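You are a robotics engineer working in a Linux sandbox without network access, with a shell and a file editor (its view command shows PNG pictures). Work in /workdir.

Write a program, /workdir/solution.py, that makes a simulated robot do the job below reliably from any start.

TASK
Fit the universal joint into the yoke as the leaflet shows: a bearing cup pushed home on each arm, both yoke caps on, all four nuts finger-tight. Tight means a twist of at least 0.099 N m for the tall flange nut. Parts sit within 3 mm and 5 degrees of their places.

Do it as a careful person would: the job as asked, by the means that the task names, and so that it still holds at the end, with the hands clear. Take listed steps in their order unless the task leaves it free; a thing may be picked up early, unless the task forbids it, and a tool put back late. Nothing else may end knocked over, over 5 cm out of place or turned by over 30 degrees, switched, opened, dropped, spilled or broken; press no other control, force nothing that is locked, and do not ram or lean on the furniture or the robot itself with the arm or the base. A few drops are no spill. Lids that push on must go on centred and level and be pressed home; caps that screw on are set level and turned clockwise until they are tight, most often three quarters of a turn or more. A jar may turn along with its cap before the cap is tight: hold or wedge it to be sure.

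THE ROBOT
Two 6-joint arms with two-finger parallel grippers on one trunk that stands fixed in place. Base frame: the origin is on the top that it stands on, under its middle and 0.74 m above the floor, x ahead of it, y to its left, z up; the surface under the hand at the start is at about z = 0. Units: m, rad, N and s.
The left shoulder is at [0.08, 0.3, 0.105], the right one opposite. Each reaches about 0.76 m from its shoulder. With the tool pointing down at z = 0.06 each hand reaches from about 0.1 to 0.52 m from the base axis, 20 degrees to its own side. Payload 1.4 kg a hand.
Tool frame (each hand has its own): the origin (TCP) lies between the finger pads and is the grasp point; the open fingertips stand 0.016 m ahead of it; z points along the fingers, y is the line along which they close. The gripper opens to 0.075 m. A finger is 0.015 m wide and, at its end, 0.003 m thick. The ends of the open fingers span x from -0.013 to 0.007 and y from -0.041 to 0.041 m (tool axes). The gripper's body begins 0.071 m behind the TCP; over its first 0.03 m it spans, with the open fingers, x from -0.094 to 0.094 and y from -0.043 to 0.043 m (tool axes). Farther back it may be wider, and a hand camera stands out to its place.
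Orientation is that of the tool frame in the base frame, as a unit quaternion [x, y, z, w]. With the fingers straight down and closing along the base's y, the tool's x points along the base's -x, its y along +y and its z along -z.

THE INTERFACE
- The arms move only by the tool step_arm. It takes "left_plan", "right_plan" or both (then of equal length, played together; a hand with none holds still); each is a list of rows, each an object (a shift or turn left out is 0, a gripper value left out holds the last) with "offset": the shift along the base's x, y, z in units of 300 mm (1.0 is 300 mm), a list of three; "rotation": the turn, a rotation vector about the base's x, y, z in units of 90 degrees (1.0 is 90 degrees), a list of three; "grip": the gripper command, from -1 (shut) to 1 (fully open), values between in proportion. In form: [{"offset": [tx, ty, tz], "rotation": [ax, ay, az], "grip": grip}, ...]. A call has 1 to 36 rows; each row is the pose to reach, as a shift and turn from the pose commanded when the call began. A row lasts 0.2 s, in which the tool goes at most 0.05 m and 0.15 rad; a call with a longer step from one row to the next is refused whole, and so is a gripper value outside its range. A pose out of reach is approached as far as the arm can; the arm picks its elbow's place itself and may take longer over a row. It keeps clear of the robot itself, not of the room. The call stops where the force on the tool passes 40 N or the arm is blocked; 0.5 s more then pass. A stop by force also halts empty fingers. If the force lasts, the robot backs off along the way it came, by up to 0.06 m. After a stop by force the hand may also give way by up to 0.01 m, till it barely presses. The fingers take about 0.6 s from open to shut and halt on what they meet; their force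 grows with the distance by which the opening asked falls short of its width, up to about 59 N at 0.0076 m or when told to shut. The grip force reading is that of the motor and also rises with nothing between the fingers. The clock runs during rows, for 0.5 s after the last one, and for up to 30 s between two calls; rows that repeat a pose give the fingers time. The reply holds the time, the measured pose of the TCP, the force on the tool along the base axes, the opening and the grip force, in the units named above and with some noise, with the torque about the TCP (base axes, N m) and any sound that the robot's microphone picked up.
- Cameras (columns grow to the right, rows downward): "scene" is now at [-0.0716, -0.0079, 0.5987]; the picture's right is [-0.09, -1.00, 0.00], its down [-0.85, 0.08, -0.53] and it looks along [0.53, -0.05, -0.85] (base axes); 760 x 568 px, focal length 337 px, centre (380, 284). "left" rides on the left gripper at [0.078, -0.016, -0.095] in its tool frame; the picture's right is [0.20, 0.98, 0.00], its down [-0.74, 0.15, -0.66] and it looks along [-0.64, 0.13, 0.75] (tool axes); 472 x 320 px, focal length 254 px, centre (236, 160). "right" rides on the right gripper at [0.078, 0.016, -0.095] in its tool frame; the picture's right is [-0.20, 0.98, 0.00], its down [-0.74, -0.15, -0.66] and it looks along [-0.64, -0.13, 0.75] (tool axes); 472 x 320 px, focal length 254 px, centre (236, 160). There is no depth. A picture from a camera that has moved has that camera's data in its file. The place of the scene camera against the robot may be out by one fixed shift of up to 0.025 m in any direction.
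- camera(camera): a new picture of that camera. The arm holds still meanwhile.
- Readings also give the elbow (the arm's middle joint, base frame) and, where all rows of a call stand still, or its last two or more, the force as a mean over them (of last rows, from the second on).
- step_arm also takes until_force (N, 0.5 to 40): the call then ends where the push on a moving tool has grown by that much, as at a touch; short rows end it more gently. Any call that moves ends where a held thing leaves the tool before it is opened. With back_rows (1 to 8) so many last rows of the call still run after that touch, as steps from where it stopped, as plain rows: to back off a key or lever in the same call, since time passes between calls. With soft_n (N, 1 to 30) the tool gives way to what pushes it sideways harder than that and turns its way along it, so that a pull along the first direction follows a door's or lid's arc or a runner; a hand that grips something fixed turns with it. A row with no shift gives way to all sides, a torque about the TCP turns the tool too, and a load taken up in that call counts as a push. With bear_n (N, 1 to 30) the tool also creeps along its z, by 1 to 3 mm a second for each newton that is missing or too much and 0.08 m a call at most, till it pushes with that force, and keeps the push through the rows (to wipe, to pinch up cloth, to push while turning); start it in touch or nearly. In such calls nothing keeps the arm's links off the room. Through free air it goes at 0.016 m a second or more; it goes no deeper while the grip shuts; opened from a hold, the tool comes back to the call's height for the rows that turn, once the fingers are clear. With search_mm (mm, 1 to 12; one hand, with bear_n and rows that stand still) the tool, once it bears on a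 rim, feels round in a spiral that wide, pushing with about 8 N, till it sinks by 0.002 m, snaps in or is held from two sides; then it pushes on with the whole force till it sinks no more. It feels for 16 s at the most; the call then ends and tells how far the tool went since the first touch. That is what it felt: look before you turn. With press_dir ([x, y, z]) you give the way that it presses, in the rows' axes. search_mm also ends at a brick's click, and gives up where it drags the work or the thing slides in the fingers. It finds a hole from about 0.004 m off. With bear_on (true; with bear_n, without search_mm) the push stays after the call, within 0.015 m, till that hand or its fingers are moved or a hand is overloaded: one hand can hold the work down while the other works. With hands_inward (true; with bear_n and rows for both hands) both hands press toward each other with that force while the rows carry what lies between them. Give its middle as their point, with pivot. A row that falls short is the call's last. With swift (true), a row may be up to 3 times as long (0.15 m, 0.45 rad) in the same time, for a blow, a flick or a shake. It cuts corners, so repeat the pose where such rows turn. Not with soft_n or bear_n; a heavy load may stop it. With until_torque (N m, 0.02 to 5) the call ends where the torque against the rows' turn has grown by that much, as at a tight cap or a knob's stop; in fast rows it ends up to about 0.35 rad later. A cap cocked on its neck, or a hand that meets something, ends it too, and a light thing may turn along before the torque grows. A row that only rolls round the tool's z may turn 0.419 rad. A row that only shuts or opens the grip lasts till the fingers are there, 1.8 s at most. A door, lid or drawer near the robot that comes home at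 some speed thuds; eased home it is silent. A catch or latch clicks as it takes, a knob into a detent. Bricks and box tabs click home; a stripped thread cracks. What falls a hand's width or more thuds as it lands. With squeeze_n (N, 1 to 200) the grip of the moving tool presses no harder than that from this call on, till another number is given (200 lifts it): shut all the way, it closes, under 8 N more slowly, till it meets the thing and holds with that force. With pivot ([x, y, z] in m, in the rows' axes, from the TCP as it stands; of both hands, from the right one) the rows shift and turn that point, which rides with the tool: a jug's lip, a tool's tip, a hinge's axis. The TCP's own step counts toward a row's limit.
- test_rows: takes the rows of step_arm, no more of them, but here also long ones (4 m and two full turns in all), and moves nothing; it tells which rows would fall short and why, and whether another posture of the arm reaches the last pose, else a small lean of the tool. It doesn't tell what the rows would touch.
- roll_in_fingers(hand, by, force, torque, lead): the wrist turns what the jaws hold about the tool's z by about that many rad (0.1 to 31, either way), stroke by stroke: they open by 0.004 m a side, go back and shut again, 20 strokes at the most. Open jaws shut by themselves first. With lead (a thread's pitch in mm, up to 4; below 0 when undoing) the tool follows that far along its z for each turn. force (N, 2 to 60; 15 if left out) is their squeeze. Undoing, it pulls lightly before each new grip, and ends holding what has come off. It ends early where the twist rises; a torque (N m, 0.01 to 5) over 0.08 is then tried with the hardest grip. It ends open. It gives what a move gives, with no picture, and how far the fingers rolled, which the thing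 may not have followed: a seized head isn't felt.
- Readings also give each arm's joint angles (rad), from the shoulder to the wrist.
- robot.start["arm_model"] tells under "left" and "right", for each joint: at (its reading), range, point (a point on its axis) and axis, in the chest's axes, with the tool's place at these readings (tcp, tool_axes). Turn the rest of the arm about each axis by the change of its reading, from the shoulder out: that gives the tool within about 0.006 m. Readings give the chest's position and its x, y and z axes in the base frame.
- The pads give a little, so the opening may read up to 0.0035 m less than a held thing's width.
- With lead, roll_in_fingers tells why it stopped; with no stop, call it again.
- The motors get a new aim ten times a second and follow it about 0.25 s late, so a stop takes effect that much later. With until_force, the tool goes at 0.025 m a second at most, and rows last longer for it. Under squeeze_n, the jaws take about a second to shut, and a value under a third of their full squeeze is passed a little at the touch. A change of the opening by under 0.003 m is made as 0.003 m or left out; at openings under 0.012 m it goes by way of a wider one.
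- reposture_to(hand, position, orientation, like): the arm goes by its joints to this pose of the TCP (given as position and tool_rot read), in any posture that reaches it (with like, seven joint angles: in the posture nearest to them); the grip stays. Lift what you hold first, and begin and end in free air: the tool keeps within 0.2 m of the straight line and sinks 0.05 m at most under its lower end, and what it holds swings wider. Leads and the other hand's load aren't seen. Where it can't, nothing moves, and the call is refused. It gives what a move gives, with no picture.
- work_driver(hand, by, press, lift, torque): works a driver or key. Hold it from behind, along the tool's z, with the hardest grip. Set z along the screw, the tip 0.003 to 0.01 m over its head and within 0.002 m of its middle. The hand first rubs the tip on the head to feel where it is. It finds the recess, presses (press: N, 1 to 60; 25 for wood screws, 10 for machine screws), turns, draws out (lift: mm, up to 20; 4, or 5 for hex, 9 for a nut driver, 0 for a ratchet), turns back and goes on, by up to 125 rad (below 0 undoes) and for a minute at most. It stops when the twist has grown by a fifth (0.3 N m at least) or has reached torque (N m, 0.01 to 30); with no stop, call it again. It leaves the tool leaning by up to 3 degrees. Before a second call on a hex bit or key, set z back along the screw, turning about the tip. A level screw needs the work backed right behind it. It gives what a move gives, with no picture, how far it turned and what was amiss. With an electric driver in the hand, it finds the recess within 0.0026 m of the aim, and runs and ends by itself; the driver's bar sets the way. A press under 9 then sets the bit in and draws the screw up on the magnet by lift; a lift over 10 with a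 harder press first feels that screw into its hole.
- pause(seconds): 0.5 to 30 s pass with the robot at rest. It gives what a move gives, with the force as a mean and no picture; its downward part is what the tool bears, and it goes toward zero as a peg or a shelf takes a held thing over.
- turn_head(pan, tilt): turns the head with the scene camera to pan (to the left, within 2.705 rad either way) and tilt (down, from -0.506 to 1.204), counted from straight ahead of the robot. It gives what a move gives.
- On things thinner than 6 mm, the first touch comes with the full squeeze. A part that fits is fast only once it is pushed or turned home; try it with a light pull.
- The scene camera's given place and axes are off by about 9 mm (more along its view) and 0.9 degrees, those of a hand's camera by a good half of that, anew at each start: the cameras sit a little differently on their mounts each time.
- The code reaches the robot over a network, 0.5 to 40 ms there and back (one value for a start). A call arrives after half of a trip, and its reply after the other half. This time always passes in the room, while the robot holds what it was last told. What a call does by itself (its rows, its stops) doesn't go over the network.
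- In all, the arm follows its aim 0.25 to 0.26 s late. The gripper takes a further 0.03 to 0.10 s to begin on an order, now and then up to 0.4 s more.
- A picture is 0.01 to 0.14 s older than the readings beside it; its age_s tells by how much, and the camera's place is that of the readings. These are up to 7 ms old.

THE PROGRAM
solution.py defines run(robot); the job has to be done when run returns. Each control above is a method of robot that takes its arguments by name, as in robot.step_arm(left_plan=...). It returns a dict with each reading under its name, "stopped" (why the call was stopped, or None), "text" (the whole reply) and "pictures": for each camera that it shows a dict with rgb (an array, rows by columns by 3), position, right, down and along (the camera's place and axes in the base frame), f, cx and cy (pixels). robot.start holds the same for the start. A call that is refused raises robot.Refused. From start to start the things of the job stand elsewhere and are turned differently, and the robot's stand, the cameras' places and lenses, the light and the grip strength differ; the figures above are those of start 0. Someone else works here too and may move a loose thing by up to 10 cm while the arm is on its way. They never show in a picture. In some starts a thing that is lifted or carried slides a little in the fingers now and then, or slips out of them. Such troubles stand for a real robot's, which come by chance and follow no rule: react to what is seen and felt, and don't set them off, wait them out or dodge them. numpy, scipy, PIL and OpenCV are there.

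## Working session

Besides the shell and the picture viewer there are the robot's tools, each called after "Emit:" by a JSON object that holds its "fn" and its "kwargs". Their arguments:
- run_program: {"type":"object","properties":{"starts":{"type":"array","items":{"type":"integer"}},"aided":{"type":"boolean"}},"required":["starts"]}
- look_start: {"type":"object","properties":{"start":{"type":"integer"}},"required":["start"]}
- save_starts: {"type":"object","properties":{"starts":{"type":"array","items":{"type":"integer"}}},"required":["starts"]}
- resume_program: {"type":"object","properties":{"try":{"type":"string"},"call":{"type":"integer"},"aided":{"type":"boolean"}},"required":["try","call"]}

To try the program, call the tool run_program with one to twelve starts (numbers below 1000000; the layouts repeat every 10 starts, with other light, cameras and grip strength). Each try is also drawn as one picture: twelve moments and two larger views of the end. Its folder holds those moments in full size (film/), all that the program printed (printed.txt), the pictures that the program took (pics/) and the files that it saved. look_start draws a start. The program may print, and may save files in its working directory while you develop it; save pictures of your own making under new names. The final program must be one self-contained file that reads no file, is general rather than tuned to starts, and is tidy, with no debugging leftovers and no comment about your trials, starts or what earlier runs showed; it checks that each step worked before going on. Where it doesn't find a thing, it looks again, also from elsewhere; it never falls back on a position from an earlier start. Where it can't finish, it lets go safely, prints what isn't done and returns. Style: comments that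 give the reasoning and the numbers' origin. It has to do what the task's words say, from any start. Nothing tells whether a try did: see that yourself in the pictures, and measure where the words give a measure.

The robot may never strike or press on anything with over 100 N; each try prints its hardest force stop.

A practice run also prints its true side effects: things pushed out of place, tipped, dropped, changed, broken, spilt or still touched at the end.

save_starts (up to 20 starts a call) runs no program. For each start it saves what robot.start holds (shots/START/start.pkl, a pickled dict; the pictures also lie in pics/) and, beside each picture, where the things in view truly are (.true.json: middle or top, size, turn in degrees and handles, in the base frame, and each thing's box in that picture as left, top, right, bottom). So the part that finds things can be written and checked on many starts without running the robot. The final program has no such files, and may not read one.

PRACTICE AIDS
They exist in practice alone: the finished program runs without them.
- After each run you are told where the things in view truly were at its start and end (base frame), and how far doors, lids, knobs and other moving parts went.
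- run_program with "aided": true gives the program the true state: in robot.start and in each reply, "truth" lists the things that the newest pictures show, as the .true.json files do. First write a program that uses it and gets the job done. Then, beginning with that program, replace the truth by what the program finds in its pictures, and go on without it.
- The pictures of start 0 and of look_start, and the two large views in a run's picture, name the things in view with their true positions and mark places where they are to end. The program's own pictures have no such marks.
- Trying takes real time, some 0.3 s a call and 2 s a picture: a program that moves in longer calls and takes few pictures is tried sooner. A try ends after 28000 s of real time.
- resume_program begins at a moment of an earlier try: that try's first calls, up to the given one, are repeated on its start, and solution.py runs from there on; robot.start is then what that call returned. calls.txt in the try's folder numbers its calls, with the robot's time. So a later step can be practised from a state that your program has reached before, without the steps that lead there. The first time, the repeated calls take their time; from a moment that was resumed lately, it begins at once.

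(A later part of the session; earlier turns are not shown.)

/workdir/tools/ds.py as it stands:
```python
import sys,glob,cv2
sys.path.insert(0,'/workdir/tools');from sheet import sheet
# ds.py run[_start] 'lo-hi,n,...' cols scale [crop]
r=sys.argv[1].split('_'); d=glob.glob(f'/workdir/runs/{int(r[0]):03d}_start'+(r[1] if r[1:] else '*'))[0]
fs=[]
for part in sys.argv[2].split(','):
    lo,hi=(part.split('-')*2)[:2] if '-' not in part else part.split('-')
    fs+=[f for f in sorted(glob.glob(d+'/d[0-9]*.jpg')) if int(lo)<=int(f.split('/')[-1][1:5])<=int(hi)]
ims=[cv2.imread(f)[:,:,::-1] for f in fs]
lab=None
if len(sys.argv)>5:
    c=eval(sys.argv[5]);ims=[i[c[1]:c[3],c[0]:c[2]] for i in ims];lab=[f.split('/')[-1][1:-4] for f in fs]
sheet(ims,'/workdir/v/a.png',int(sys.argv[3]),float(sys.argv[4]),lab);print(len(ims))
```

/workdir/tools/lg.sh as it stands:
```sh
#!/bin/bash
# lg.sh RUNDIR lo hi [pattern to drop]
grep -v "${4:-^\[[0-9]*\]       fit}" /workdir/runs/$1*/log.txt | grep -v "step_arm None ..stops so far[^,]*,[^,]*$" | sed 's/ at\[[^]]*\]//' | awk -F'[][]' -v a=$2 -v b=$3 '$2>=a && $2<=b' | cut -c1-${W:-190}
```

```bash
cd /workdir && W=190 tools/lg.sh 047_start50 893 990 | grep -v "travel\|> visit\|< inspect\|glide\|open_to\|> park" | cut -c1-200 | tail -n +30 | head -70; python3 tools/ds.py 47_50 '836,839,841,844' 2 0.8
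```

```text
[915]    identify  [502.8 -257.2 11.3] ->  (1.3s) 
[915] > inspect [236.7 -400.7 8.0] nut 0.1160 t=1841.7 real=3180
[917]    identify  [236.7 -400.7 8.0] nut 0.1160 ->  (1.5s) 
[917]    identify  [158.5 -406.2 11.3] ->  (0.9s) 
[917] > rescan [213.1 -126.8 0.0] t=1851.7 real=3199
[919] > inspect [142.2 -151.3 8.0] nut 0.1200 t=1858.3 real=3205
[922]    identify  [148.7 -147.6 8.0] nut 0.3200 -> nut[145.4 -150.5 7.9 76.9 -53.8 -23.0] truth [2 1 -1] y134.0 t90 (1.8s) 
[922]    find nut [213.1 -126.8 0.0] -> nut[145.4 -150.5 7.9 76.9 -53.8 -23.0] truth [2 1 -1] y134.0 t90 (172.9s) 
[922]    pick nut[145.4 -150.5 7.9 76.9 -53.8 -23.0] truth [2 1 -1] y134.0 t90 -> Choice(inf right w=0.013000000000000001 short=None grasp[0.0 0.0 13.5 0.0 180.0 0.0])
[922]    shove nut[145.4 -150.5 7.9 76.9 -53.8 -23.0] truth [2 1 -1] y134.0 t90 Choice(inf right w=0.013000000000000001 short=None grasp[0.0 0.0 13.5 0.0 180.0 0.0]) -> Choice(inf right w=0.
[922] > inspect [145.4 -150.5 7.9] nut t=1868.2 real=3230
[924]    identify  [146.6 -145.1 8.0] nut 0.2000 -> nut[147.7 -151.3 7.9 95.1 -14.4 -43.7] truth [-1 2 -1] y134.0 t90 (1.9s) 
[924] PRINT Working on the fourth nut: there is no way to take the nut.
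[924] > pick t=1882.2 real=3251
[924]    find nut [213.1 -126.8 0.0] -> nut[147.7 -151.3 7.9 95.1 -14.4 -43.7] truth [-1 2 -1] y134.0 t90 (0.0s) 
[924]    pick nut[147.7 -151.3 7.9 95.1 -14.4 -43.7] truth [-1 2 -1] y134.0 t90 -> Choice(inf right w=0.013000000000000001 short=None grasp[0.0 0.0 13.5 0.0 180.0 0.0])
[924]    shove nut[147.7 -151.3 7.9 95.1 -14.4 -43.7] truth [-1 2 -1] y134.0 t90 Choice(inf right w=0.013000000000000001 short=None grasp[0.0 0.0 13.5 0.0 180.0 0.0]) -> Choice(10.6 right w=
[924] > shove nut[147.7 -151.3 7.9 95.1 -14.4 -43.7] truth [-1 2 -1] y134.0 t90 Choice(10.6 right w=None short=[-0.04242641  0.04242641  0.        ]  place[161.3 -170.8 21.1 -68.6 -160.4 -27
[932] > inspect [105.2 -108.9 7.9] nut t=1910.5 real=3280
[936]    identify  [119.6 -110.2 8.0] nut 0.2000 -> nut[109.0 -115.2 7.6 88.5 -33.4 -31.7] truth [2 0 -1] y-40.0 t93 (1.8s) 
[936] > pick t=1915.6 real=3289
[936]    find nut [126.4 -130.1 0.0] -> nut[109.0 -115.2 7.6 88.5 -33.4 -31.7] truth [2 0 -1] y-40.0 t93 (0.0s) 
[936]    pick nut[109.0 -115.2 7.6 88.5 -33.4 -31.7] truth [2 0 -1] y-40.0 t93 -> Choice(6.4 right w=0.015 short=None grasp[0.0 13.0 2.5 83.7 -83.7 58.6])
[939] > confirm  nut[109.0 -115.2 7.6 88.5 -33.4 -31.7] truth [2 0 -1] y-40.0 t93 t=1923.5 real=3299
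[939]    identify  [109.0 -115.2 7.6] -> nut[108.9 -116.4 7.9 85.6 -36.8 -25.2] truth [2 2 -1] y-40.0 t93 (1.9s) 
[939]       locate merit 1.18
[939]    relocate -> [108.4 -116.7 8.5 88.9 -31.6 -29.8] (0.1s) truth [3 2 -2] y-40.0 t93
[941]       locate merit 1.19
[941]    relocate -> [108.6 -116.6 8.2 88.6 -32.0 -30.1] (0.1s) truth [3 2 -1] y-40.0 t93
[943]       locate merit 1.15
[943]    relocate -> [105.5 -116.5 7.7 88.3 -32.9 -30.6] (0.1s) truth [6 2 -1] y-40.0 t93
[945] > put t=1932.9 real=3315
[946]    watch ->  (0.4s) held[-0.7 0.2 0.0 0.2 0.7 -0.0] off seat[-49.9 -86.5 -57.6] truth [2 1 -0] y-39.0 t93
[946]    put -> Choice(5.4 right w=None short=None  place[412.0 -232.0 7.3 30.4 -113.6 -107.8]) (0.2s) 
[946] > put_down Choice(5.4 right w=None short=None  place[412.0 -232.0 7.3 30.4 -113.6 -107.8]) t=1932.9 real=3317
[948]    watch ->  (0.1s) UNTIED held[-1.0 0.2 0.8 0.2 1.5 -0.1] off seat[248.2 41.1 -54.9] truth [4 4 3] y-149.0 t94
[951]    press ->  (0.0s) 0.1N miss[0.0 0.1 0.0 -0.0 0.0 -0.0] w=14.0 g=28.5 F=[-0.4, -0.1, 0.8] M=[0.02, 0.04, 0.04]
[953] > pick t=1947.0 real=3347
[953]    find nut [411.8 -231.6 7.3] -> nut[411.8 -231.6 7.3 30.6 -113.5 -107.7] truth [4 3 -0] y-150.0 t94 (0.0s) 
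[953]    pick nut[411.8 -231.6 7.3 30.6 -113.5 -107.7] truth [4 3 -0] y-150.0 t94 -> Choice(2.0 left w=0.015 short=None grasp[0.0 11.9 6.9 97.5 -97.5 45.5])
[958] > confirm  nut[411.8 -231.6 7.3 30.6 -113.5 -107.7] truth [4 3 -0] y-150.0 t94 t=1961.7 real=3368
[958]    identify  [411.8 -231.6 7.3] ->  (2.1s) 
[958]       locate merit 0.85
[958]    relocate -> [419.0 -231.0 2.7 36.5 -108.9 -103.6] (0.2s) truth [-3 2 4] y-150.0 t94
[958] > pick t=1961.7 real=3370
[958]    find nut [411.8 -231.6 7.3] -> nut[419.0 -231.0 7.3 36.6 -109.0 -103.5] truth [-3 2 -0] y-150.0 t94 (0.0s) 
[958]    pick nut[419.0 -231.0 7.3 36.6 -109.0 -103.5] truth [-3 2 -0] y-150.0 t94 -> Choice(2.1 right w=0.015 short=None grasp[0.0 11.9 6.9 97.5 -97.5 45.5])
[963] > confirm  nut[419.0 -231.0 7.3 36.6 -109.0 -103.5] truth [-3 2 -0] y-150.0 t94 t=1978.2 real=3388
[963]    identify  [419.0 -231.0 7.3] ->  (2.0s) 
[963]       locate merit 0.79
[963]    relocate -> [413.2 -237.8 4.2 39.0 -107.1 -101.8] (0.1s) truth [3 9 3] y-150.0 t94
[963] > pick t=1978.2 real=3391
[963]    find nut [411.8 -231.6 7.3] -> nut[413.2 -237.8 7.3 39.0 -107.1 -101.7] truth [3 9 -0] y-150.0 t94 (0.0s) 
[963]    pick nut[413.2 -237.8 7.3 39.0 -107.1 -101.7] truth [3 9 -0] y-150.0 t94 -> Choice(2.1 right w=0.015 short=None grasp[0.0 11.9 6.9 97.5 -97.5 45.5])
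[965] > confirm  nut[413.2 -237.8 7.3 39.0 -107.1 -101.7] truth [3 9 -0] y-150.0 t94 t=1981.6 real=3396
[965]    identify  [413.2 -237.8 7.3] ->  (2.0s) 
[965]       locate merit 0.70
[965]    relocate -> [412.9 -237.5 5.8 35.8 -109.4 -104.1] (0.1s) truth [3 9 1] y-150.0 t94
[967]       locate merit 0.82
[967]    relocate -> [413.4 -237.7 4.5 37.1 -108.3 -103.2] (0.3s) truth [3 9 2] y-150.0 t94
[969]       locate merit 1.01
[969]    relocate -> [411.8 -234.4 4.6 29.3 -114.0 -108.7] (0.3s) truth [4 6 2] y-150.0 t94
[971]       locate merit 0.93
[971]    relocate -> [411.2 -232.3 4.9 28.8 -114.2 -109.0] (0.3s) truth [5 4 2] y-150.0 t94
[973]       locate merit 1.00
[973]    relocate -> [410.7 -231.0 5.3 27.6 -114.9 -109.6] (0.2s) truth [5 2 2] y-150.0 t94
[975]       locate merit 1.04
[975]    relocate -> [410.7 -230.0 5.4 28.0 -114.4 -109.4] (0.3s) truth [5 1 2] y-150.0 t94
[977]       locate merit 0.98
[977]    relocate -> [410.1 -229.4 5.4 27.1 -114.8 -109.8] (0.3s) truth [6 1 2] y-150.0 t94
4
```

View /workdir/v/a.png

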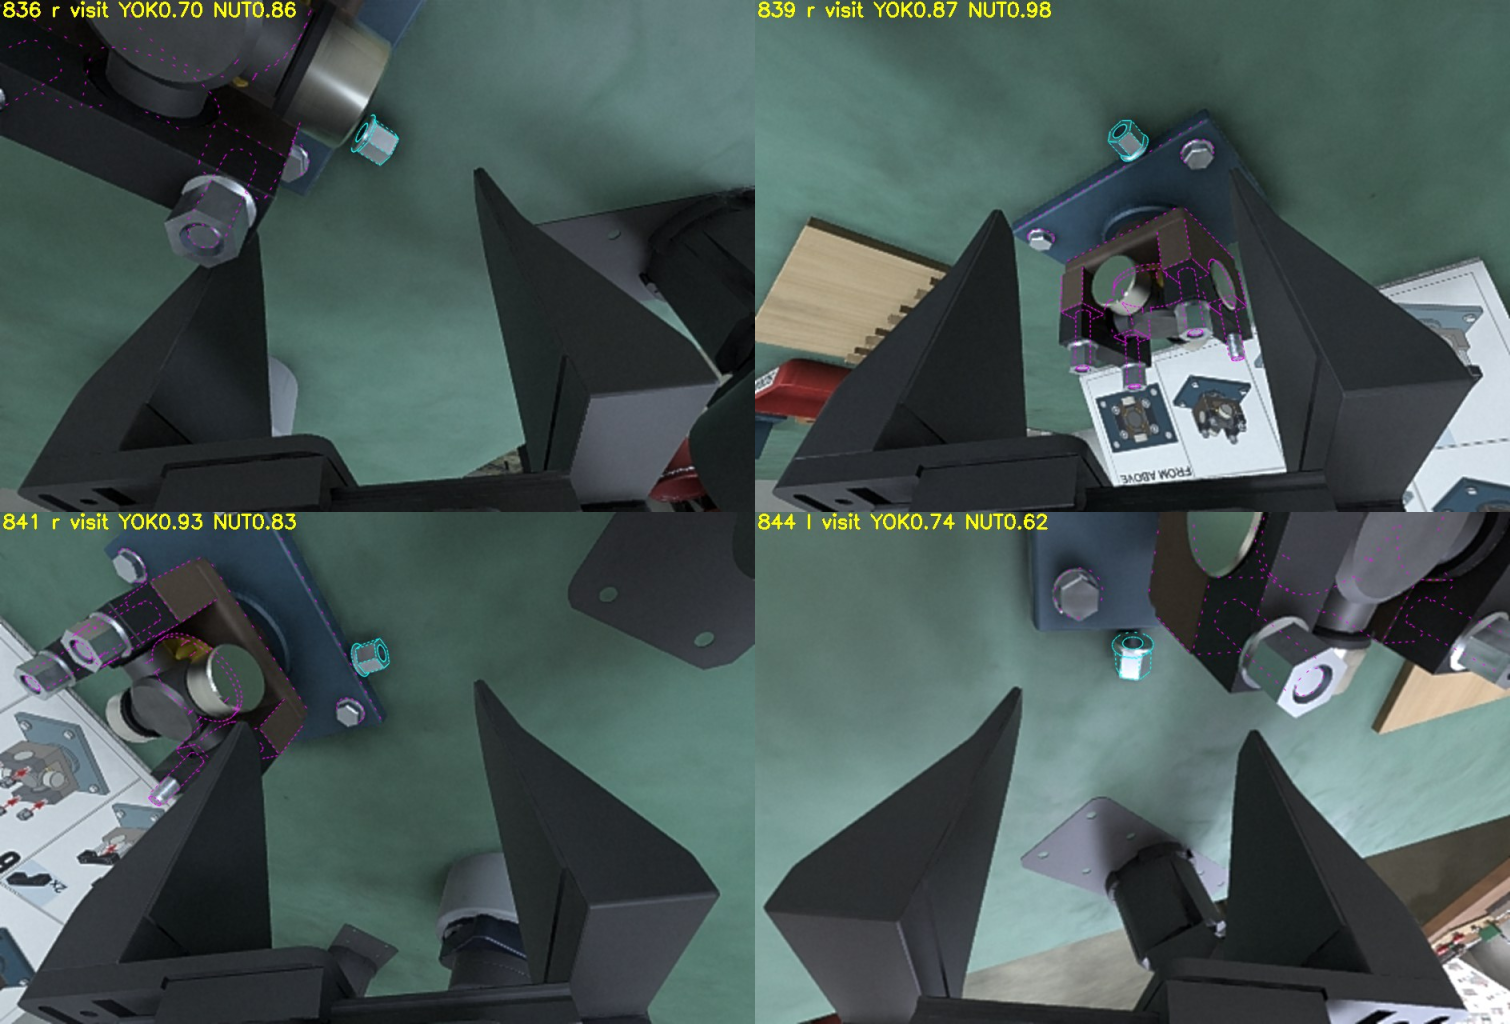

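```bash
cd /workdir && W=200 tools/lg.sh 047_start51 305 345 | grep -v "> visit\|< inspect\|> park" | cut -c1-200 | head -70
```

```text
[305]    travel ->  (0.2s) left miss[0.7 -1.7 -1.8 -0.3 -0.2 0.5] q=[-1 -20 100 79 1 -13] w=75.0 g=0.1 F=[0.7, -0.7, -0.2] M=[-0.03, -0.02, 0.01]
[306]    travel ->  (0.1s) right miss[-1.3 2.0 -1.1 0.4 0.2 -0.2] q=[-16 1 128 61 23 -17] w=74.9 g=0.0 F=[2.5, -0.6, 0.1] M=[0.06, -0.02, -0.05]
[307]    identify  [187.0 -439.5 8.0] cup 0.0000 ->  (3.4s) 
[307]    identify  [324.7 -378.1 17.5] ->  (3.1s) 
[307] > inspect [251.9 -89.0 8.0] cup 0.0040 t=576.8 real=1093
[308]    travel ->  (0.2s) right miss[0.6 -3.4 0.5 -0.6 -0.2 0.4] q=[40 -29 128 57 -6 38] w=74.9 g=0.0 F=[0.4, -1.0, 1.3] M=[-0.05, 0.0, 0.03]
[309]    identify  [251.9 -89.0 8.0] cup 0.0040 ->  (0.5s) 
[309]    identify  [289.9 -204.7 17.5] ->  (2.0s) 
[309] > rescan [234.9 -110.6 0.0] t=591.6 real=1116
[311] > inspect [594.1 -257.1 8.0] cup 0.0080 t=596.9 real=1123
[312]    travel ->  (0.2s) right miss[0.5 -0.7 -0.2 -0.3 -0.4 0.0] q=[-3 42 66 52 -4 78] w=74.9 g=0.1 F=[7.9, 0.5, 0.9] M=[-0.06, 0.04, 0.01]
[313]    identify  [595.1 -258.2 8.0] cup 0.0080 -> nut[595.3 -257.3 6.5 0.0 0.0 14.0] truth [7 -3 1] y-17.0 t0 (3.0s) 
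[313]    identify  [719.3 -328.0 17.5] ->  (1.7s) 
[313] > inspect [348.0 -152.0 8.0] cup 0.0120 t=601.8 real=1141
[314]    travel ->  (0.2s) right miss[0.2 1.5 0.3 0.1 -0.1 -0.3] q=[18 15 103 62 -0 78] w=74.9 g=0.1 F=[3.6, 0.6, 0.8] M=[0.02, -0.02, 0.03]
[315]    identify  [360.0 -155.0 8.0] cup 0.0120 ->  (3.9s) 
[315]    identify  [400.1 -207.3 17.5] -> cup[395.9 -200.1 21.3 0.0 0.0 37.6] truth [9 -10 1] y-50.0 t90 (3.8s) 
[315]    find cup [234.9 -110.6 0.0] -> cup[395.9 -200.1 21.3 0.0 0.0 37.6] truth [9 -10 1] y-50.0 t90 (34.6s) 
[315]    pick cup[395.9 -200.1 21.3 0.0 0.0 37.6] truth [9 -10 1] y-50.0 t90 -> Choice(1.8 right w=0.027 short=None grasp[-7.3 0.0 13.0 0.0 160.0 0.0])
[316]    open_to 0.0410 ->  (0.0s) w=40.9 g=0.0 F=[-1.8, -1.4, -0.6] M=[-0.01, -0.02, 0.03]
[317]    travel ->  (0.3s) right miss[-1.2 -0.2 0.2 -0.4 0.2 -0.5] q=[14 9 108 45 -7 -22] w=40.9 g=0.0 F=[2.4, 0.2, 0.9] M=[-0.03, 0.01, -0.05]
[318] > confirm  cup[395.9 -200.1 21.3 0.0 0.0 37.6] truth [9 -10 1] y-50.0 t90 t=629.7 real=1194
[318]    identify  [395.9 -200.1 21.3] -> cup[400.4 -210.1 21.3 0.0 0.0 40.5] truth [5 0 1] y-50.0 t90 (3.3s) 
[318]       locate merit 1.29
[318]    relocate -> [400.4 -210.1 16.9 -0.0 0.0 40.3] (0.2s) truth [4 0 5] y-50.0 t90
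[318] > pick t=629.7 real=1201
[318]    find cup [234.9 -110.6 0.0] -> cup[400.4 -210.1 21.3 0.0 0.0 40.3] truth [4 0 1] y-50.0 t90 (0.0s) 
[318]    pick cup[400.4 -210.1 21.3 0.0 0.0 40.3] truth [4 0 1] y-50.0 t90 -> Choice(1.8 right w=0.027 short=None grasp[-7.3 0.0 13.0 0.0 160.0 0.0])
[319]    travel ->  (0.2s) right miss[1.2 0.8 2.2 0.0 -0.4 -0.3] q=[12 9 106 46 -9 -26] w=40.9 g=0.1 F=[-1.1, 0.2, 0.0] M=[-0.01, 0.0, -0.02]
[320] > confirm  cup[400.4 -210.1 21.3 0.0 0.0 40.3] truth [4 0 1] y-50.0 t90 t=634.9 real=1208
[320]    identify  [400.4 -210.1 21.3] -> cup[400.3 -211.6 21.3 0.0 0.0 40.5] truth [5 2 1] y-50.0 t90 (3.5s) 
[320]       locate merit 1.28
[320]    relocate -> [400.3 -211.6 16.9 0.0 -0.0 40.5] (0.2s) truth [5 2 5] y-50.0 t90
[321]    glide ->  (0.0s) miss[-1.4 -0.7 0.2 0.2 0.3 0.4] w=40.9 g=0.1 F=[-0.4, 0.2, 1.3] M=[0.01, 0.05, -0.02]
[322]       locate merit 1.28
[322]    relocate -> [400.3 -211.3 15.9 0.1 -0.2 39.7] (0.3s) truth [5 2 6] y-50.0 t90
[323]    glide ->  (0.0s) miss[-0.1 1.3 0.0 0.1 0.2 0.3] w=40.9 g=0.2 F=[-1.7, -0.8, 1.5] M=[0.02, 0.06, 0.01]
[324]       locate merit 1.26
[324]    relocate -> [400.2 -210.1 15.8 0.1 -0.2 39.7] (0.3s) truth [5 0 6] y-50.0 t90
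[325]    open_to 0 ->  (0.0s) w=26.0 g=28.2 F=[-2.8, -0.7, -0.7] M=[0.03, -0.05, 0.0]
[326]    open_to 0 ->  (0.0s) w=25.8 g=49.4 F=[-1.3, 0.7, 2.9] M=[0.0, 0.07, 0.0]
[327]    glide ->  (0.0s) miss[0.2 0.6 -1.6 0.0 0.1 0.2] w=25.8 g=49.2 F=[-0.1, 0.0, -2.3] M=[0.01, -0.05, 0.05]
[327] > put t=646.6 real=1236
[328]    watch ->  (0.1s) UNTIED held[0.4 0.1 -0.4 -0.0 0.4 -0.1] off seat[74.1 -187.6 -16.9] truth [5 -0 6] y-50.0 t90
[328]    put -> Choice(1.1 right w=None short=0.006  place[0.0 0.0 0.0 0.0 0.0 0.0]) (0.0s) 
[328] > insert Choice(1.1 right w=None short=0.006  place[0.0 0.0 0.0 0.0 0.0 0.0]) t=646.6 real=1237
[329]     step_arm None ["right hand out of reach, approached as far as the arm can: row 25 (row 25: the arm would meet the robot's body; short by 0.005 m and 0.017 rad)"]
[330] PRINT Working on the cup of the second free arm: out of reach.
[330] > put t=654.2 real=1254
[331]    watch ->  (0.3s) held[-0.1 -0.0 0.4 -0.0 0.2 -0.1] off seat[-70.5 -78.0 35.2] truth [1 0 0] y-63.0 t87
[331]    put -> Choice(2.0 right w=None short=0.006  place[0.0 0.0 0.0 0.0 0.0 0.0]) (0.0s) 
[331] > insert Choice(2.0 right w=None short=0.006  place[0.0 0.0 0.0 0.0 0.0 0.0]) t=654.2 real=1258
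[332]    travel ->  (0.2s) right miss[3.1 -4.4 1.1 -0.5 -0.3 0.1] q=[44 -29 136 53 0 -2] w=25.8 g=49.5 F=[0.6, -0.9, 1.9] M=[-0.08, 0.03, 0.04]
[332] > line_up Choice(2.0 right w=None short=0.006  place[0.0 0.0 0.0 0.0 0.0 0.0]) [0.0 0.0 0.7] [-1.9 -0.0 14.4 -0.1 -159.8 0.0] t=659.0 real=1264
[333]    watch ->  (0.3s) held[0.4 0.0 -0.4 -0.0 0.3 -0.0] off seat[-29.2 -6.5 2.4] truth [1 1 -1] y-44.0 t89
[334]    glide ->  (0.0s) miss[-0.2 -0.4 -0.0 0.0 0.2 -0.2] w=25.8 g=49.4 F=[1.9, -1.2, 0.7] M=[-0.03, 0.0, 0.01]
[335]    watch ->  (0.3s) held[0.5 0.0 -0.5 -0.0 0.3 -0.0] off seat[-24.7 -0.5 0.7] truth [2 1 -1] y-44.0 t89
[336]    glide ->  (0.0s) miss[-1.9 0.7 0.3 0.3 0.2 0.2] w=25.8 g=49.2 F=[-1.3, -0.9, -1.7] M=[-0.04, 0.04, 0.04]
[337]    watch ->  (0.3s) held[0.4 0.0 -0.2 -0.0 0.7 -0.0] off seat[-22.9 2.9 0.5] truth [3 1 -1] y-44.0 t89
[338]    glide ->  (0.0s) miss[0.2 -0.3 -0.3 -0.1 -0.0 -0.5] w=25.8 g=49.1 F=[-1.5, 0.6, -2.6] M=[-0.05, 0.06, -0.05]
[339]    watch ->  (0.3s) held[0.2 0.0 -0.0 -0.0 0.7 -0.0] off seat[-19.9 0.6 0.6] truth [2 1 0] y-44.0 t90
[339] > work_in Choice(2.0 right w=None short=0.006  place[0.0 0.0 0.0 0.0 0.0 0.0]) [0.0 0.0 0.7] t=663.5 real=1275
[340]    press ->  (0.0s) 0.0N miss[-0.6 0.1 -1.0 0.1 0.2 0.2] w=25.8 g=49.4 F=[0.1, 1.8, 1.0] M=[-0.04, 0.05, -0.02]
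[341]    watch ->  (0.3s) held[0.3 0.0 -0.1 -0.0 0.6 -0.0] off seat[-13.7 0.7 0.0] truth [2 1 -0] y-43.0 t89
[342]    press ->  (0.0s) 0.0N miss[-4.1 -3.4 -0.9 -0.8 0.6 0.2] w=25.8 g=49.4 F=[-1.7, -0.9, 4.7] M=[0.02, -0.07, 0.01]
[343]    watch ->  (0.3s) held[0.3 -0.0 -0.2 -0.0 0.4 -0.0] off seat[-13.0 0.0 -0.4] truth [2 1 -1] y-43.0 t89
[344]    press ->  (0.0s) 2.0N miss[4.9 5.3 0.4 1.3 -1.5 0.3] w=25.8 g=49.5 F=[0.2, 1.0, -1.8] M=[-0.04, 0.06, -0.01]
[345]    watch ->  (0.3s) held[0.3 0.0 -0.4 -0.0 -0.6 -0.0] off seat[-4.6 0.3 1.3] truth [2 0 -1] y-44.0 t92
[345] < work_in 0.0046
```

```bash
cd /workdir && W=200 tools/lg.sh 047_start54 360 436 | grep -v "> visit\|< inspect\|> park\|glide\|travel" | cut -c1-170 | head -90
```

```text
[360]    watch ->  (0.3s) held[0.5 0.1 -0.7 0.0 0.7 0.1] off seat[0.8 -3.4 30.8] truth [-1 0 1] y0.0 t1
[361]    press ->  (0.0s) 4.0N miss[0.3 -2.7 -0.1 -0.6 -0.2 -0.2] w=15.8 g=53.4 F=[2.7, -4.2, 4.2] M=[0.13, -0.01, -0.03]
[362]    watch ->  (0.3s) held[0.5 0.0 -0.7 -0.0 0.8 0.1] off seat[0.5 -2.8 30.6] truth [-1 -0 1] y0.0 t1
[362] < work_in 0.0306
[363] > line_up Choice(0.5 left w=None short=0.0  place[0.0 0.0 0.0 0.0 0.0 180.0]) [-1.2 -0.0 0.7] [-21.3 0.1 18.4 -179.2 -0.2 16.9] t=637.2 real=1149
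[364]    watch ->  (0.3s) held[0.7 -0.0 -0.8 0.1 0.8 -0.0] off seat[0.1 -2.4 43.1] truth [-0 0 0] y0.0 t1
[366]    watch ->  (0.3s) held[0.6 -0.0 -0.8 0.0 0.8 0.1] off seat[-1.9 1.1 38.0] truth [-0 -0 0] y0.0 t0
[368]    watch ->  (0.3s) held[0.5 0.0 -0.8 0.0 0.8 0.1] off seat[-1.8 1.2 37.8] truth [-1 -0 1] y0.0 t0
[370]    watch ->  (0.3s) held[0.5 0.0 -0.8 0.0 0.8 0.1] off seat[-1.6 -0.2 36.6] truth [-1 0 1] y0.0 t0
[370] > work_in Choice(0.5 left w=None short=0.0  place[0.0 0.0 0.0 0.0 0.0 180.0]) [-1.2 -0.0 0.7] t=641.6 real=1162
[371]    press ->  (0.0s) 0.0N miss[1.8 -2.1 1.0 -0.2 -0.3 0.3] w=15.8 g=53.7 F=[2.4, -4.5, 3.7] M=[0.07, 0.06, 0.02]
[372]    watch ->  (0.3s) held[0.5 0.1 -0.7 0.0 0.8 0.1] off seat[-0.5 -2.6 30.7] truth [-1 -0 1] y0.0 t1
[373]    press ->  (0.0s) 0.0N miss[1.0 -1.8 4.5 -0.9 -0.5 -0.0] w=15.8 g=54.1 F=[1.5, -2.8, 11.6] M=[0.25, -0.02, 0.02]
[374]    watch ->  (0.3s) held[0.5 0.0 -0.7 0.0 0.8 0.1] off seat[-0.5 -2.5 30.7] truth [-1 0 1] y0.0 t1
[375]    press ->  (0.0s) 2.0N miss[1.2 -2.2 0.6 -0.6 -0.0 0.1] w=15.8 g=54.0 F=[-1.1, 1.0, 1.8] M=[0.07, 0.05, -0.01]
[376]    watch ->  (0.3s) held[0.5 0.0 -0.7 0.0 0.8 0.1] off seat[-0.3 -2.4 30.5] truth [-1 0 1] y0.0 t1
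[377]    press ->  (0.0s) 4.0N miss[1.4 -2.0 0.1 -0.5 -0.2 0.1] w=15.8 g=53.6 F=[-2.7, 5.7, 1.0] M=[0.01, 0.02, 0.0]
[378]    watch ->  (0.3s) held[0.5 0.1 -0.7 -0.0 0.8 0.1] off seat[0.5 -1.8 30.6] truth [-1 -0 1] y0.0 t1
[378] < work_in 0.0306
[379] > line_up Choice(0.5 left w=None short=0.0  place[0.0 0.0 0.0 0.0 0.0 180.0]) [1.2 0.0 0.7] [-21.3 0.1 18.4 -179.2 -0.2 16.9] t=663.6 real=1199
[380]    watch ->  (0.3s) held[0.7 -0.0 -0.9 0.1 0.8 0.0] off seat[0.6 -2.4 42.8] truth [-1 0 1] y0.0 t0
[382]    watch ->  (0.3s) held[0.6 -0.0 -0.8 -0.0 0.8 0.1] off seat[-0.2 0.1 36.5] truth [-1 -0 1] y0.0 t0
[384]    watch ->  (0.3s) held[0.6 -0.0 -0.8 0.0 0.9 0.1] off seat[1.1 0.5 37.9] truth [-0 0 1] y0.0 t0
[386]    watch ->  (0.3s) held[0.5 0.0 -0.7 0.0 0.8 0.1] off seat[1.2 0.6 37.0] truth [-1 0 1] y0.0 t1
[386] > work_in Choice(0.5 left w=None short=0.0  place[0.0 0.0 0.0 0.0 0.0 180.0]) [1.2 0.0 0.7] t=668.0 real=1212
[387]    press ->  (0.0s) 0.0N miss[0.8 -0.5 0.5 -0.7 -0.5 -0.0] w=15.8 g=53.9 F=[2.2, -5.8, 5.6] M=[0.05, 0.02, 0.0]
[388]    watch ->  (0.3s) held[0.5 0.0 -0.7 0.1 0.8 0.0] off seat[3.2 -0.2 30.8] truth [-1 0 1] y0.0 t1
[389]    press ->  (0.0s) 0.0N miss[1.8 -0.0 4.5 -0.7 -0.5 0.1] w=15.8 g=54.3 F=[-0.2, -0.7, 9.6] M=[0.18, 0.0, 0.03]
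[390]    watch ->  (0.3s) held[0.5 0.0 -0.7 0.1 0.8 0.1] off seat[3.1 -0.2 30.9] truth [-1 0 1] y0.0 t1
[391]    press ->  (0.0s) 2.0N miss[0.3 -1.3 0.8 -0.4 -0.7 -0.3] w=15.8 g=54.1 F=[-2.1, 6.0, -0.3] M=[-0.03, 0.08, -0.02]
[392]    watch ->  (0.3s) held[0.5 -0.0 -0.7 0.0 0.8 0.1] off seat[3.1 -0.3 30.8] truth [-0 0 1] y0.0 t1
[393]    press ->  (0.0s) 4.0N miss[1.7 -0.2 0.1 -0.2 -0.7 -0.0] w=15.8 g=54.2 F=[-0.8, 4.3, 0.1] M=[-0.03, -0.01, -0.02]
[394]    watch ->  (0.3s) held[0.5 0.0 -0.7 0.0 0.8 0.1] off seat[3.0 -0.4 30.9] truth [-1 0 1] y0.0 t1
[394] < work_in 0.0309
[395] > line_up Choice(0.5 left w=None short=0.0  place[0.0 0.0 0.0 0.0 0.0 180.0]) [-2.4 -0.0 0.7] [-21.3 0.1 18.4 -179.2 -0.2 16.9] t=690.0 real=1258
[396]    watch ->  (0.3s) held[0.8 -0.0 -1.0 -0.1 0.9 0.1] off seat[1.0 0.3 43.1] truth [-0 -0 0] y0.0 t1
[398]    watch ->  (0.3s) held[0.6 0.0 -0.8 0.1 0.9 0.1] off seat[-1.4 0.6 37.5] truth [-1 0 1] y0.0 t0
[400]    watch ->  (0.3s) held[0.6 -0.0 -0.8 0.0 0.9 0.1] off seat[-3.2 0.4 37.6] truth [-1 -0 1] y0.0 t0
[402]    watch ->  (0.3s) held[0.5 0.0 -0.8 0.1 0.9 0.1] off seat[-2.5 -1.1 38.8] truth [-1 0 1] y0.0 t1
[404]    watch ->  (0.3s) held[0.5 0.0 -0.8 0.0 0.9 0.1] off seat[-2.5 -1.0 35.2] truth [-1 0 0] y0.0 t0
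[406]    watch ->  (0.3s) held[0.5 0.0 -0.8 -0.0 0.8 0.0] off seat[-2.5 -0.8 35.0] truth [-1 -0 0] y0.0 t0
[406] > work_in Choice(0.5 left w=None short=0.0  place[0.0 0.0 0.0 0.0 0.0 180.0]) [-2.4 -0.0 0.7] t=697.3 real=1277
[407]    press ->  (0.0s) 0.0N miss[0.3 -0.2 1.1 -0.1 -0.1 -0.0] w=15.8 g=54.0 F=[1.3, -1.8, 3.3] M=[0.05, -0.03, 0.03]
[408]    watch ->  (0.3s) held[0.6 -0.0 -0.8 0.1 0.9 0.1] off seat[-2.4 -0.4 30.5] truth [-1 0 1] y0.0 t0
[409]    press ->  (0.0s) 0.0N miss[-0.1 0.2 4.8 -0.5 -0.1 -0.2] w=15.8 g=54.0 F=[1.8, -2.9, 10.9] M=[0.2, -0.05, 0.02]
[410]    watch ->  (0.3s) held[0.5 0.0 -0.7 0.0 0.9 0.0] off seat[-2.4 -0.3 30.5] truth [-1 0 1] y0.0 t1
[411]    press ->  (0.0s) 2.0N miss[-0.7 -0.8 0.7 -0.2 0.1 -0.3] w=15.8 g=54.1 F=[-2.1, 4.4, 0.3] M=[-0.02, -0.02, 0.02]
[412]    watch ->  (0.3s) held[0.6 0.0 -0.8 0.1 0.9 0.1] off seat[-2.4 -0.4 30.5] truth [-1 0 1] y0.0 t0
[413]    press ->  (0.0s) 4.0N miss[0.4 -0.2 0.4 0.2 0.1 0.1] w=15.8 g=53.9 F=[-3.2, 5.5, 0.4] M=[0.01, -0.01, 0.02]
[414]    watch ->  (0.3s) held[0.6 -0.0 -0.8 -0.0 0.9 0.1] off seat[-2.5 -0.4 30.5] truth [-1 0 1] y0.0 t0
[414] < work_in 0.0305
[415] > line_up Choice(0.5 left w=None short=0.0  place[0.0 0.0 0.0 0.0 0.0 180.0]) [2.4 0.0 0.7] [-21.3 0.1 18.4 -179.2 -0.2 16.9] t=719.2 real=1319
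[416]    watch ->  (0.3s) held[0.6 0.0 -0.8 -0.0 0.9 0.1] off seat[-2.3 -0.7 41.4] truth [-1 -0 0] y0.0 t0
[418]    watch ->  (0.3s) held[0.7 -0.0 -0.9 0.0 0.9 0.1] off seat[1.3 -0.9 39.5] truth [-1 -0 -0] y0.0 t0
[420]    watch ->  (0.3s) held[0.8 -0.0 -1.0 -0.1 1.0 0.1] off seat[2.0 1.2 37.4] truth [-0 -0 0] y0.0 t0
[422]    watch ->  (0.3s) held[0.6 0.0 -0.8 0.1 0.9 0.1] off seat[3.3 0.5 35.0] truth [-1 0 0] y0.0 t0
[424]    watch ->  (0.3s) held[0.7 -0.0 -0.9 -0.1 0.9 0.1] off seat[3.1 0.6 38.8] truth [-1 0 1] y0.0 t1
[426]    watch ->  (0.3s) held[0.5 0.0 -0.7 0.1 0.9 0.1] off seat[3.0 1.2 34.7] truth [-1 -0 1] y0.0 t0
[426] > work_in Choice(0.5 left w=None short=0.0  place[0.0 0.0 0.0 0.0 0.0 180.0]) [2.4 0.0 0.7] t=726.5 real=1338
[427]    press ->  (0.0s) 0.0N miss[-0.0 -3.0 0.9 -0.2 -0.1 0.2] w=15.8 g=54.3 F=[1.7, -5.2, 4.9] M=[0.09, 0.07, -0.03]
[428]    watch ->  (0.3s) held[0.4 0.0 -0.6 -0.0 0.8 0.2] off seat[2.2 -3.3 30.6] truth [-1 0 1] y0.0 t0
[429]    press ->  (0.0s) 0.0N miss[-0.8 -3.1 4.8 -0.7 -0.2 0.1] w=15.8 g=54.2 F=[-2.0, 5.1, 2.8] M=[0.05, 0.04, -0.02]
[430]    watch ->  (0.3s) held[0.4 0.0 -0.6 -0.0 0.8 0.2] off seat[2.2 -3.1 30.7] truth [-1 0 1] y0.0 t1
[431]    press ->  (0.0s) 2.0N miss[0.6 -2.8 0.6 -0.5 -0.2 0.1] w=15.8 g=53.6 F=[2.7, -5.6, 8.3] M=[0.15, 0.06, -0.02]
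[432]    watch ->  (0.3s) held[0.4 0.1 -0.6 -0.0 0.9 0.2] off seat[2.3 -3.1 30.5] truth [-1 0 1] y0.0 t1
[433]    press ->  (0.0s) 4.0N miss[0.1 -2.9 0.1 -0.1 -0.1 0.5] w=15.8 g=54.3 F=[1.4, -3.2, 7.0] M=[0.15, 0.05, 0.01]
[434]    watch ->  (0.3s) held[0.4 0.1 -0.6 0.0 0.9 0.1] off seat[2.2 -3.1 30.4] truth [-1 0 1] y0.0 t0
[434] < work_in 0.0304
[435] PRINT Working on the first cap: the first cap does not go in.
[435] > put t=748.3 real=1385
[436]    watch ->  (0.3s) held[0.7 -0.0 -0.8 -0.1 0.9 0.2] off seat[1.1 -1.2 42.8] truth [-0 0 1] y0.0 t0
[436]    put -> Choice(1.8 left w=None short=0.0  place[0.0 0.0 0.0 0.0 0.0 180.0]) (0.0s) 
[436] > insert Choice(1.8 left w=None short=0.0  place[0.0 0.0 0.0 0.0 0.0 180.0]) t=748.3 real=1387
```

```bash
cd /workdir && W=200 tools/lg.sh 047_start54 325 360 | grep -v "> visit\|< inspect\|> park\|glide\|travel\|locate" | cut -c1-170 | tail -22;  W=200 tools/lg.sh 047_start54 436 570 | grep "work_in\|put\|PRINT\|pick\|measure" | cut -c1-170; python3 tools/ds.py 47_54 '370,372,406,408' 2 0.8
```

```text
[335]    pick cap[410.0 269.7 9.5 0.0 0.0 156.1] truth [7 -4 1] y-24.0 t0 -> Choice(0.9 left w=0.016 short=None grasp[24.6 -0.0 14.8 -179.3 0.0 15.7])
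[336]    open_to 0.0300 ->  (0.0s) w=29.5 g=0.1 F=[0.0, 0.4, 1.0] M=[-0.01, -0.01, -0.01]
[338] > confirm  cap[410.0 269.7 9.5 0.0 0.0 156.1] truth [7 -4 1] y-24.0 t0 t=593.8 real=1060
[338]    identify  [410.0 269.7 9.5] -> cap[411.5 269.1 9.5 0.0 0.0 156.0] truth [5 -4 1] y-24.0 t0 (2.5s) 
[343]    open_to 0 ->  (0.0s) w=15.8 g=28.2 F=[1.3, -0.2, 2.8] M=[0.04, 0.06, 0.0]
[344]    open_to 0 ->  (0.0s) w=15.8 g=53.5 F=[0.6, 0.2, 2.5] M=[0.01, 0.05, -0.01]
[345] > put t=604.4 real=1077
[346]    watch ->  (0.1s) UNTIED held[0.5 0.1 -0.7 0.0 0.8 0.1] off seat[134.7 343.3 -37.6] truth [6 -5 3] y-24.0 t0
[346]    put -> Choice(0.5 left w=None short=0.0  place[0.0 0.0 0.0 0.0 0.0 180.0]) (0.0s) 
[346] > insert Choice(0.5 left w=None short=0.0  place[0.0 0.0 0.0 0.0 0.0 180.0]) t=604.4 real=1078
[347] > line_up Choice(0.5 left w=None short=0.0  place[0.0 0.0 0.0 0.0 0.0 180.0]) [0.0 0.0 0.7] [-21.3 0.1 18.4 -179.2 -0.2 16.9] t=611.0 real=1092
[348]    watch ->  (0.3s) held[0.8 -0.0 -1.0 -0.2 0.9 0.1] off seat[-3.1 -0.7 45.1] truth [-0 -0 0] y0.0 t1
[350]    watch ->  (0.3s) held[0.7 -0.0 -1.0 -0.0 0.8 0.1] off seat[1.1 2.4 38.0] truth [-0 1 1] y1.0 t1
[352]    watch ->  (0.3s) held[0.9 -0.0 -1.1 -0.1 0.9 0.1] off seat[1.1 -0.1 39.1] truth [-0 0 0] y0.0 t0
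[354]    watch ->  (0.3s) held[0.6 0.0 -0.9 0.1 0.8 0.1] off seat[0.5 0.1 34.2] truth [-1 -0 0] y0.0 t0
[354] > work_in Choice(0.5 left w=None short=0.0  place[0.0 0.0 0.0 0.0 0.0 180.0]) [0.0 0.0 0.7] t=615.3 real=1104
[355]    press ->  (0.0s) 0.0N miss[0.7 -2.3 2.0 -0.6 -0.2 -0.3] w=15.8 g=53.9 F=[0.1, 1.1, 0.1] M=[-0.04, -0.07, 0.02]
[356]    watch ->  (0.3s) held[0.5 0.0 -0.8 -0.0 0.7 0.1] off seat[1.5 -2.2 32.0] truth [-1 0 0] y0.0 t1
[357]    press ->  (0.0s) 2.0N miss[0.7 -1.7 -0.9 -0.1 -0.3 -0.5] w=15.8 g=54.2 F=[1.4, -2.1, 1.0] M=[-0.03, 0.01, -0.03]
[358]    watch ->  (0.3s) held[0.5 0.0 -0.7 -0.1 0.8 0.1] off seat[0.6 -2.0 30.7] truth [-1 -0 1] y0.0 t0
[359]    press ->  (0.0s) 2.0N miss[0.7 -3.0 0.1 -0.6 -0.3 -0.2] w=15.8 g=53.7 F=[1.3, -3.1, 3.8] M=[0.07, 0.04, -0.01]
[360]    watch ->  (0.3s) held[0.5 0.1 -0.7 0.0 0.7 0.1] off seat[0.8 -3.4 30.8] truth [-1 0 1] y0.0 t1
[436]    put -> Choice(1.8 left w=None short=0.0  place[0.0 0.0 0.0 0.0 0.0 180.0]) (0.0s) 
[444] > work_in Choice(1.8 left w=None short=0.0  place[0.0 0.0 0.0 0.0 0.0 180.0]) [0.0 0.0 0.7] t=754.6 real=1401
[452] < work_in 0.0307
[462] > work_in Choice(1.8 left w=None short=0.0  place[0.0 0.0 0.0 0.0 0.0 180.0]) [-1.2 -0.0 0.7] t=782.2 real=1457
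[470] < work_in 0.0303
[480] > work_in Choice(1.8 left w=None short=0.0  place[0.0 0.0 0.0 0.0 0.0 180.0]) [1.2 0.0 0.7] t=809.7 real=1512
[488] < work_in 0.0309
[496] > work_in Choice(1.8 left w=None short=0.0  place[0.0 0.0 0.0 0.0 0.0 180.0]) [-2.4 -0.0 0.7] t=835.7 real=1569
[502] < work_in 0.0308
[512] > work_in Choice(1.8 left w=None short=0.0  place[0.0 0.0 0.0 0.0 0.0 180.0]) [2.4 0.0 0.7] t=858.3 real=1616
[518] < work_in 0.0324
[519] PRINT Working on the first cap: the first cap does not go in.
[519] > put t=875.1 real=1652
[520]    put -> Choice(3.6 left w=None short=None  place[316.0 344.0 9.5 0.0 0.0 120.0]) (0.7s) 
[520] > put_down Choice(3.6 left w=None short=None  place[316.0 344.0 9.5 0.0 0.0 120.0]) t=875.1 real=1655
[527] > pick t=890.8 real=1680
[527]    pick cap[316.1 345.2 9.5 0.0 0.0 119.7] truth [9 -4 1] y-62.0 t0 -> Choice(0.9 left w=0.016 short=None grasp[26.6 0.0 13.6 -0.0 -160.0 -0.0])
[539] > put t=911.4 real=1711
[540]    put -> Choice(0.5 left w=None short=0.0  place[0.0 0.0 0.0 0.0 0.0 180.0]) (0.0s) 
[553] > work_in Choice(0.5 left w=None short=0.0  place[0.0 0.0 0.0 0.0 0.0 180.0]) [0.0 0.0 0.7] t=928.9 real=1743
[561] < work_in -0.0002
[567]    measure -> [278.5 -74.8 74.9 -0.1 -0.3 1.4] (0.2s) off seat[-0.5 -0.2 -0.6] truth [0 0 1] y0.0 t0
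[567] > pick t=960.2 real=1791
[569]    pick cap[224.4 82.4 9.5 0.0 0.0 173.6] truth [1 1 0] y173.0 t0 -> Choice(0.8 left w=0.016 short=None grasp[22.5 -0.0 15.6 180.0 -0.0 0.0])
4
```

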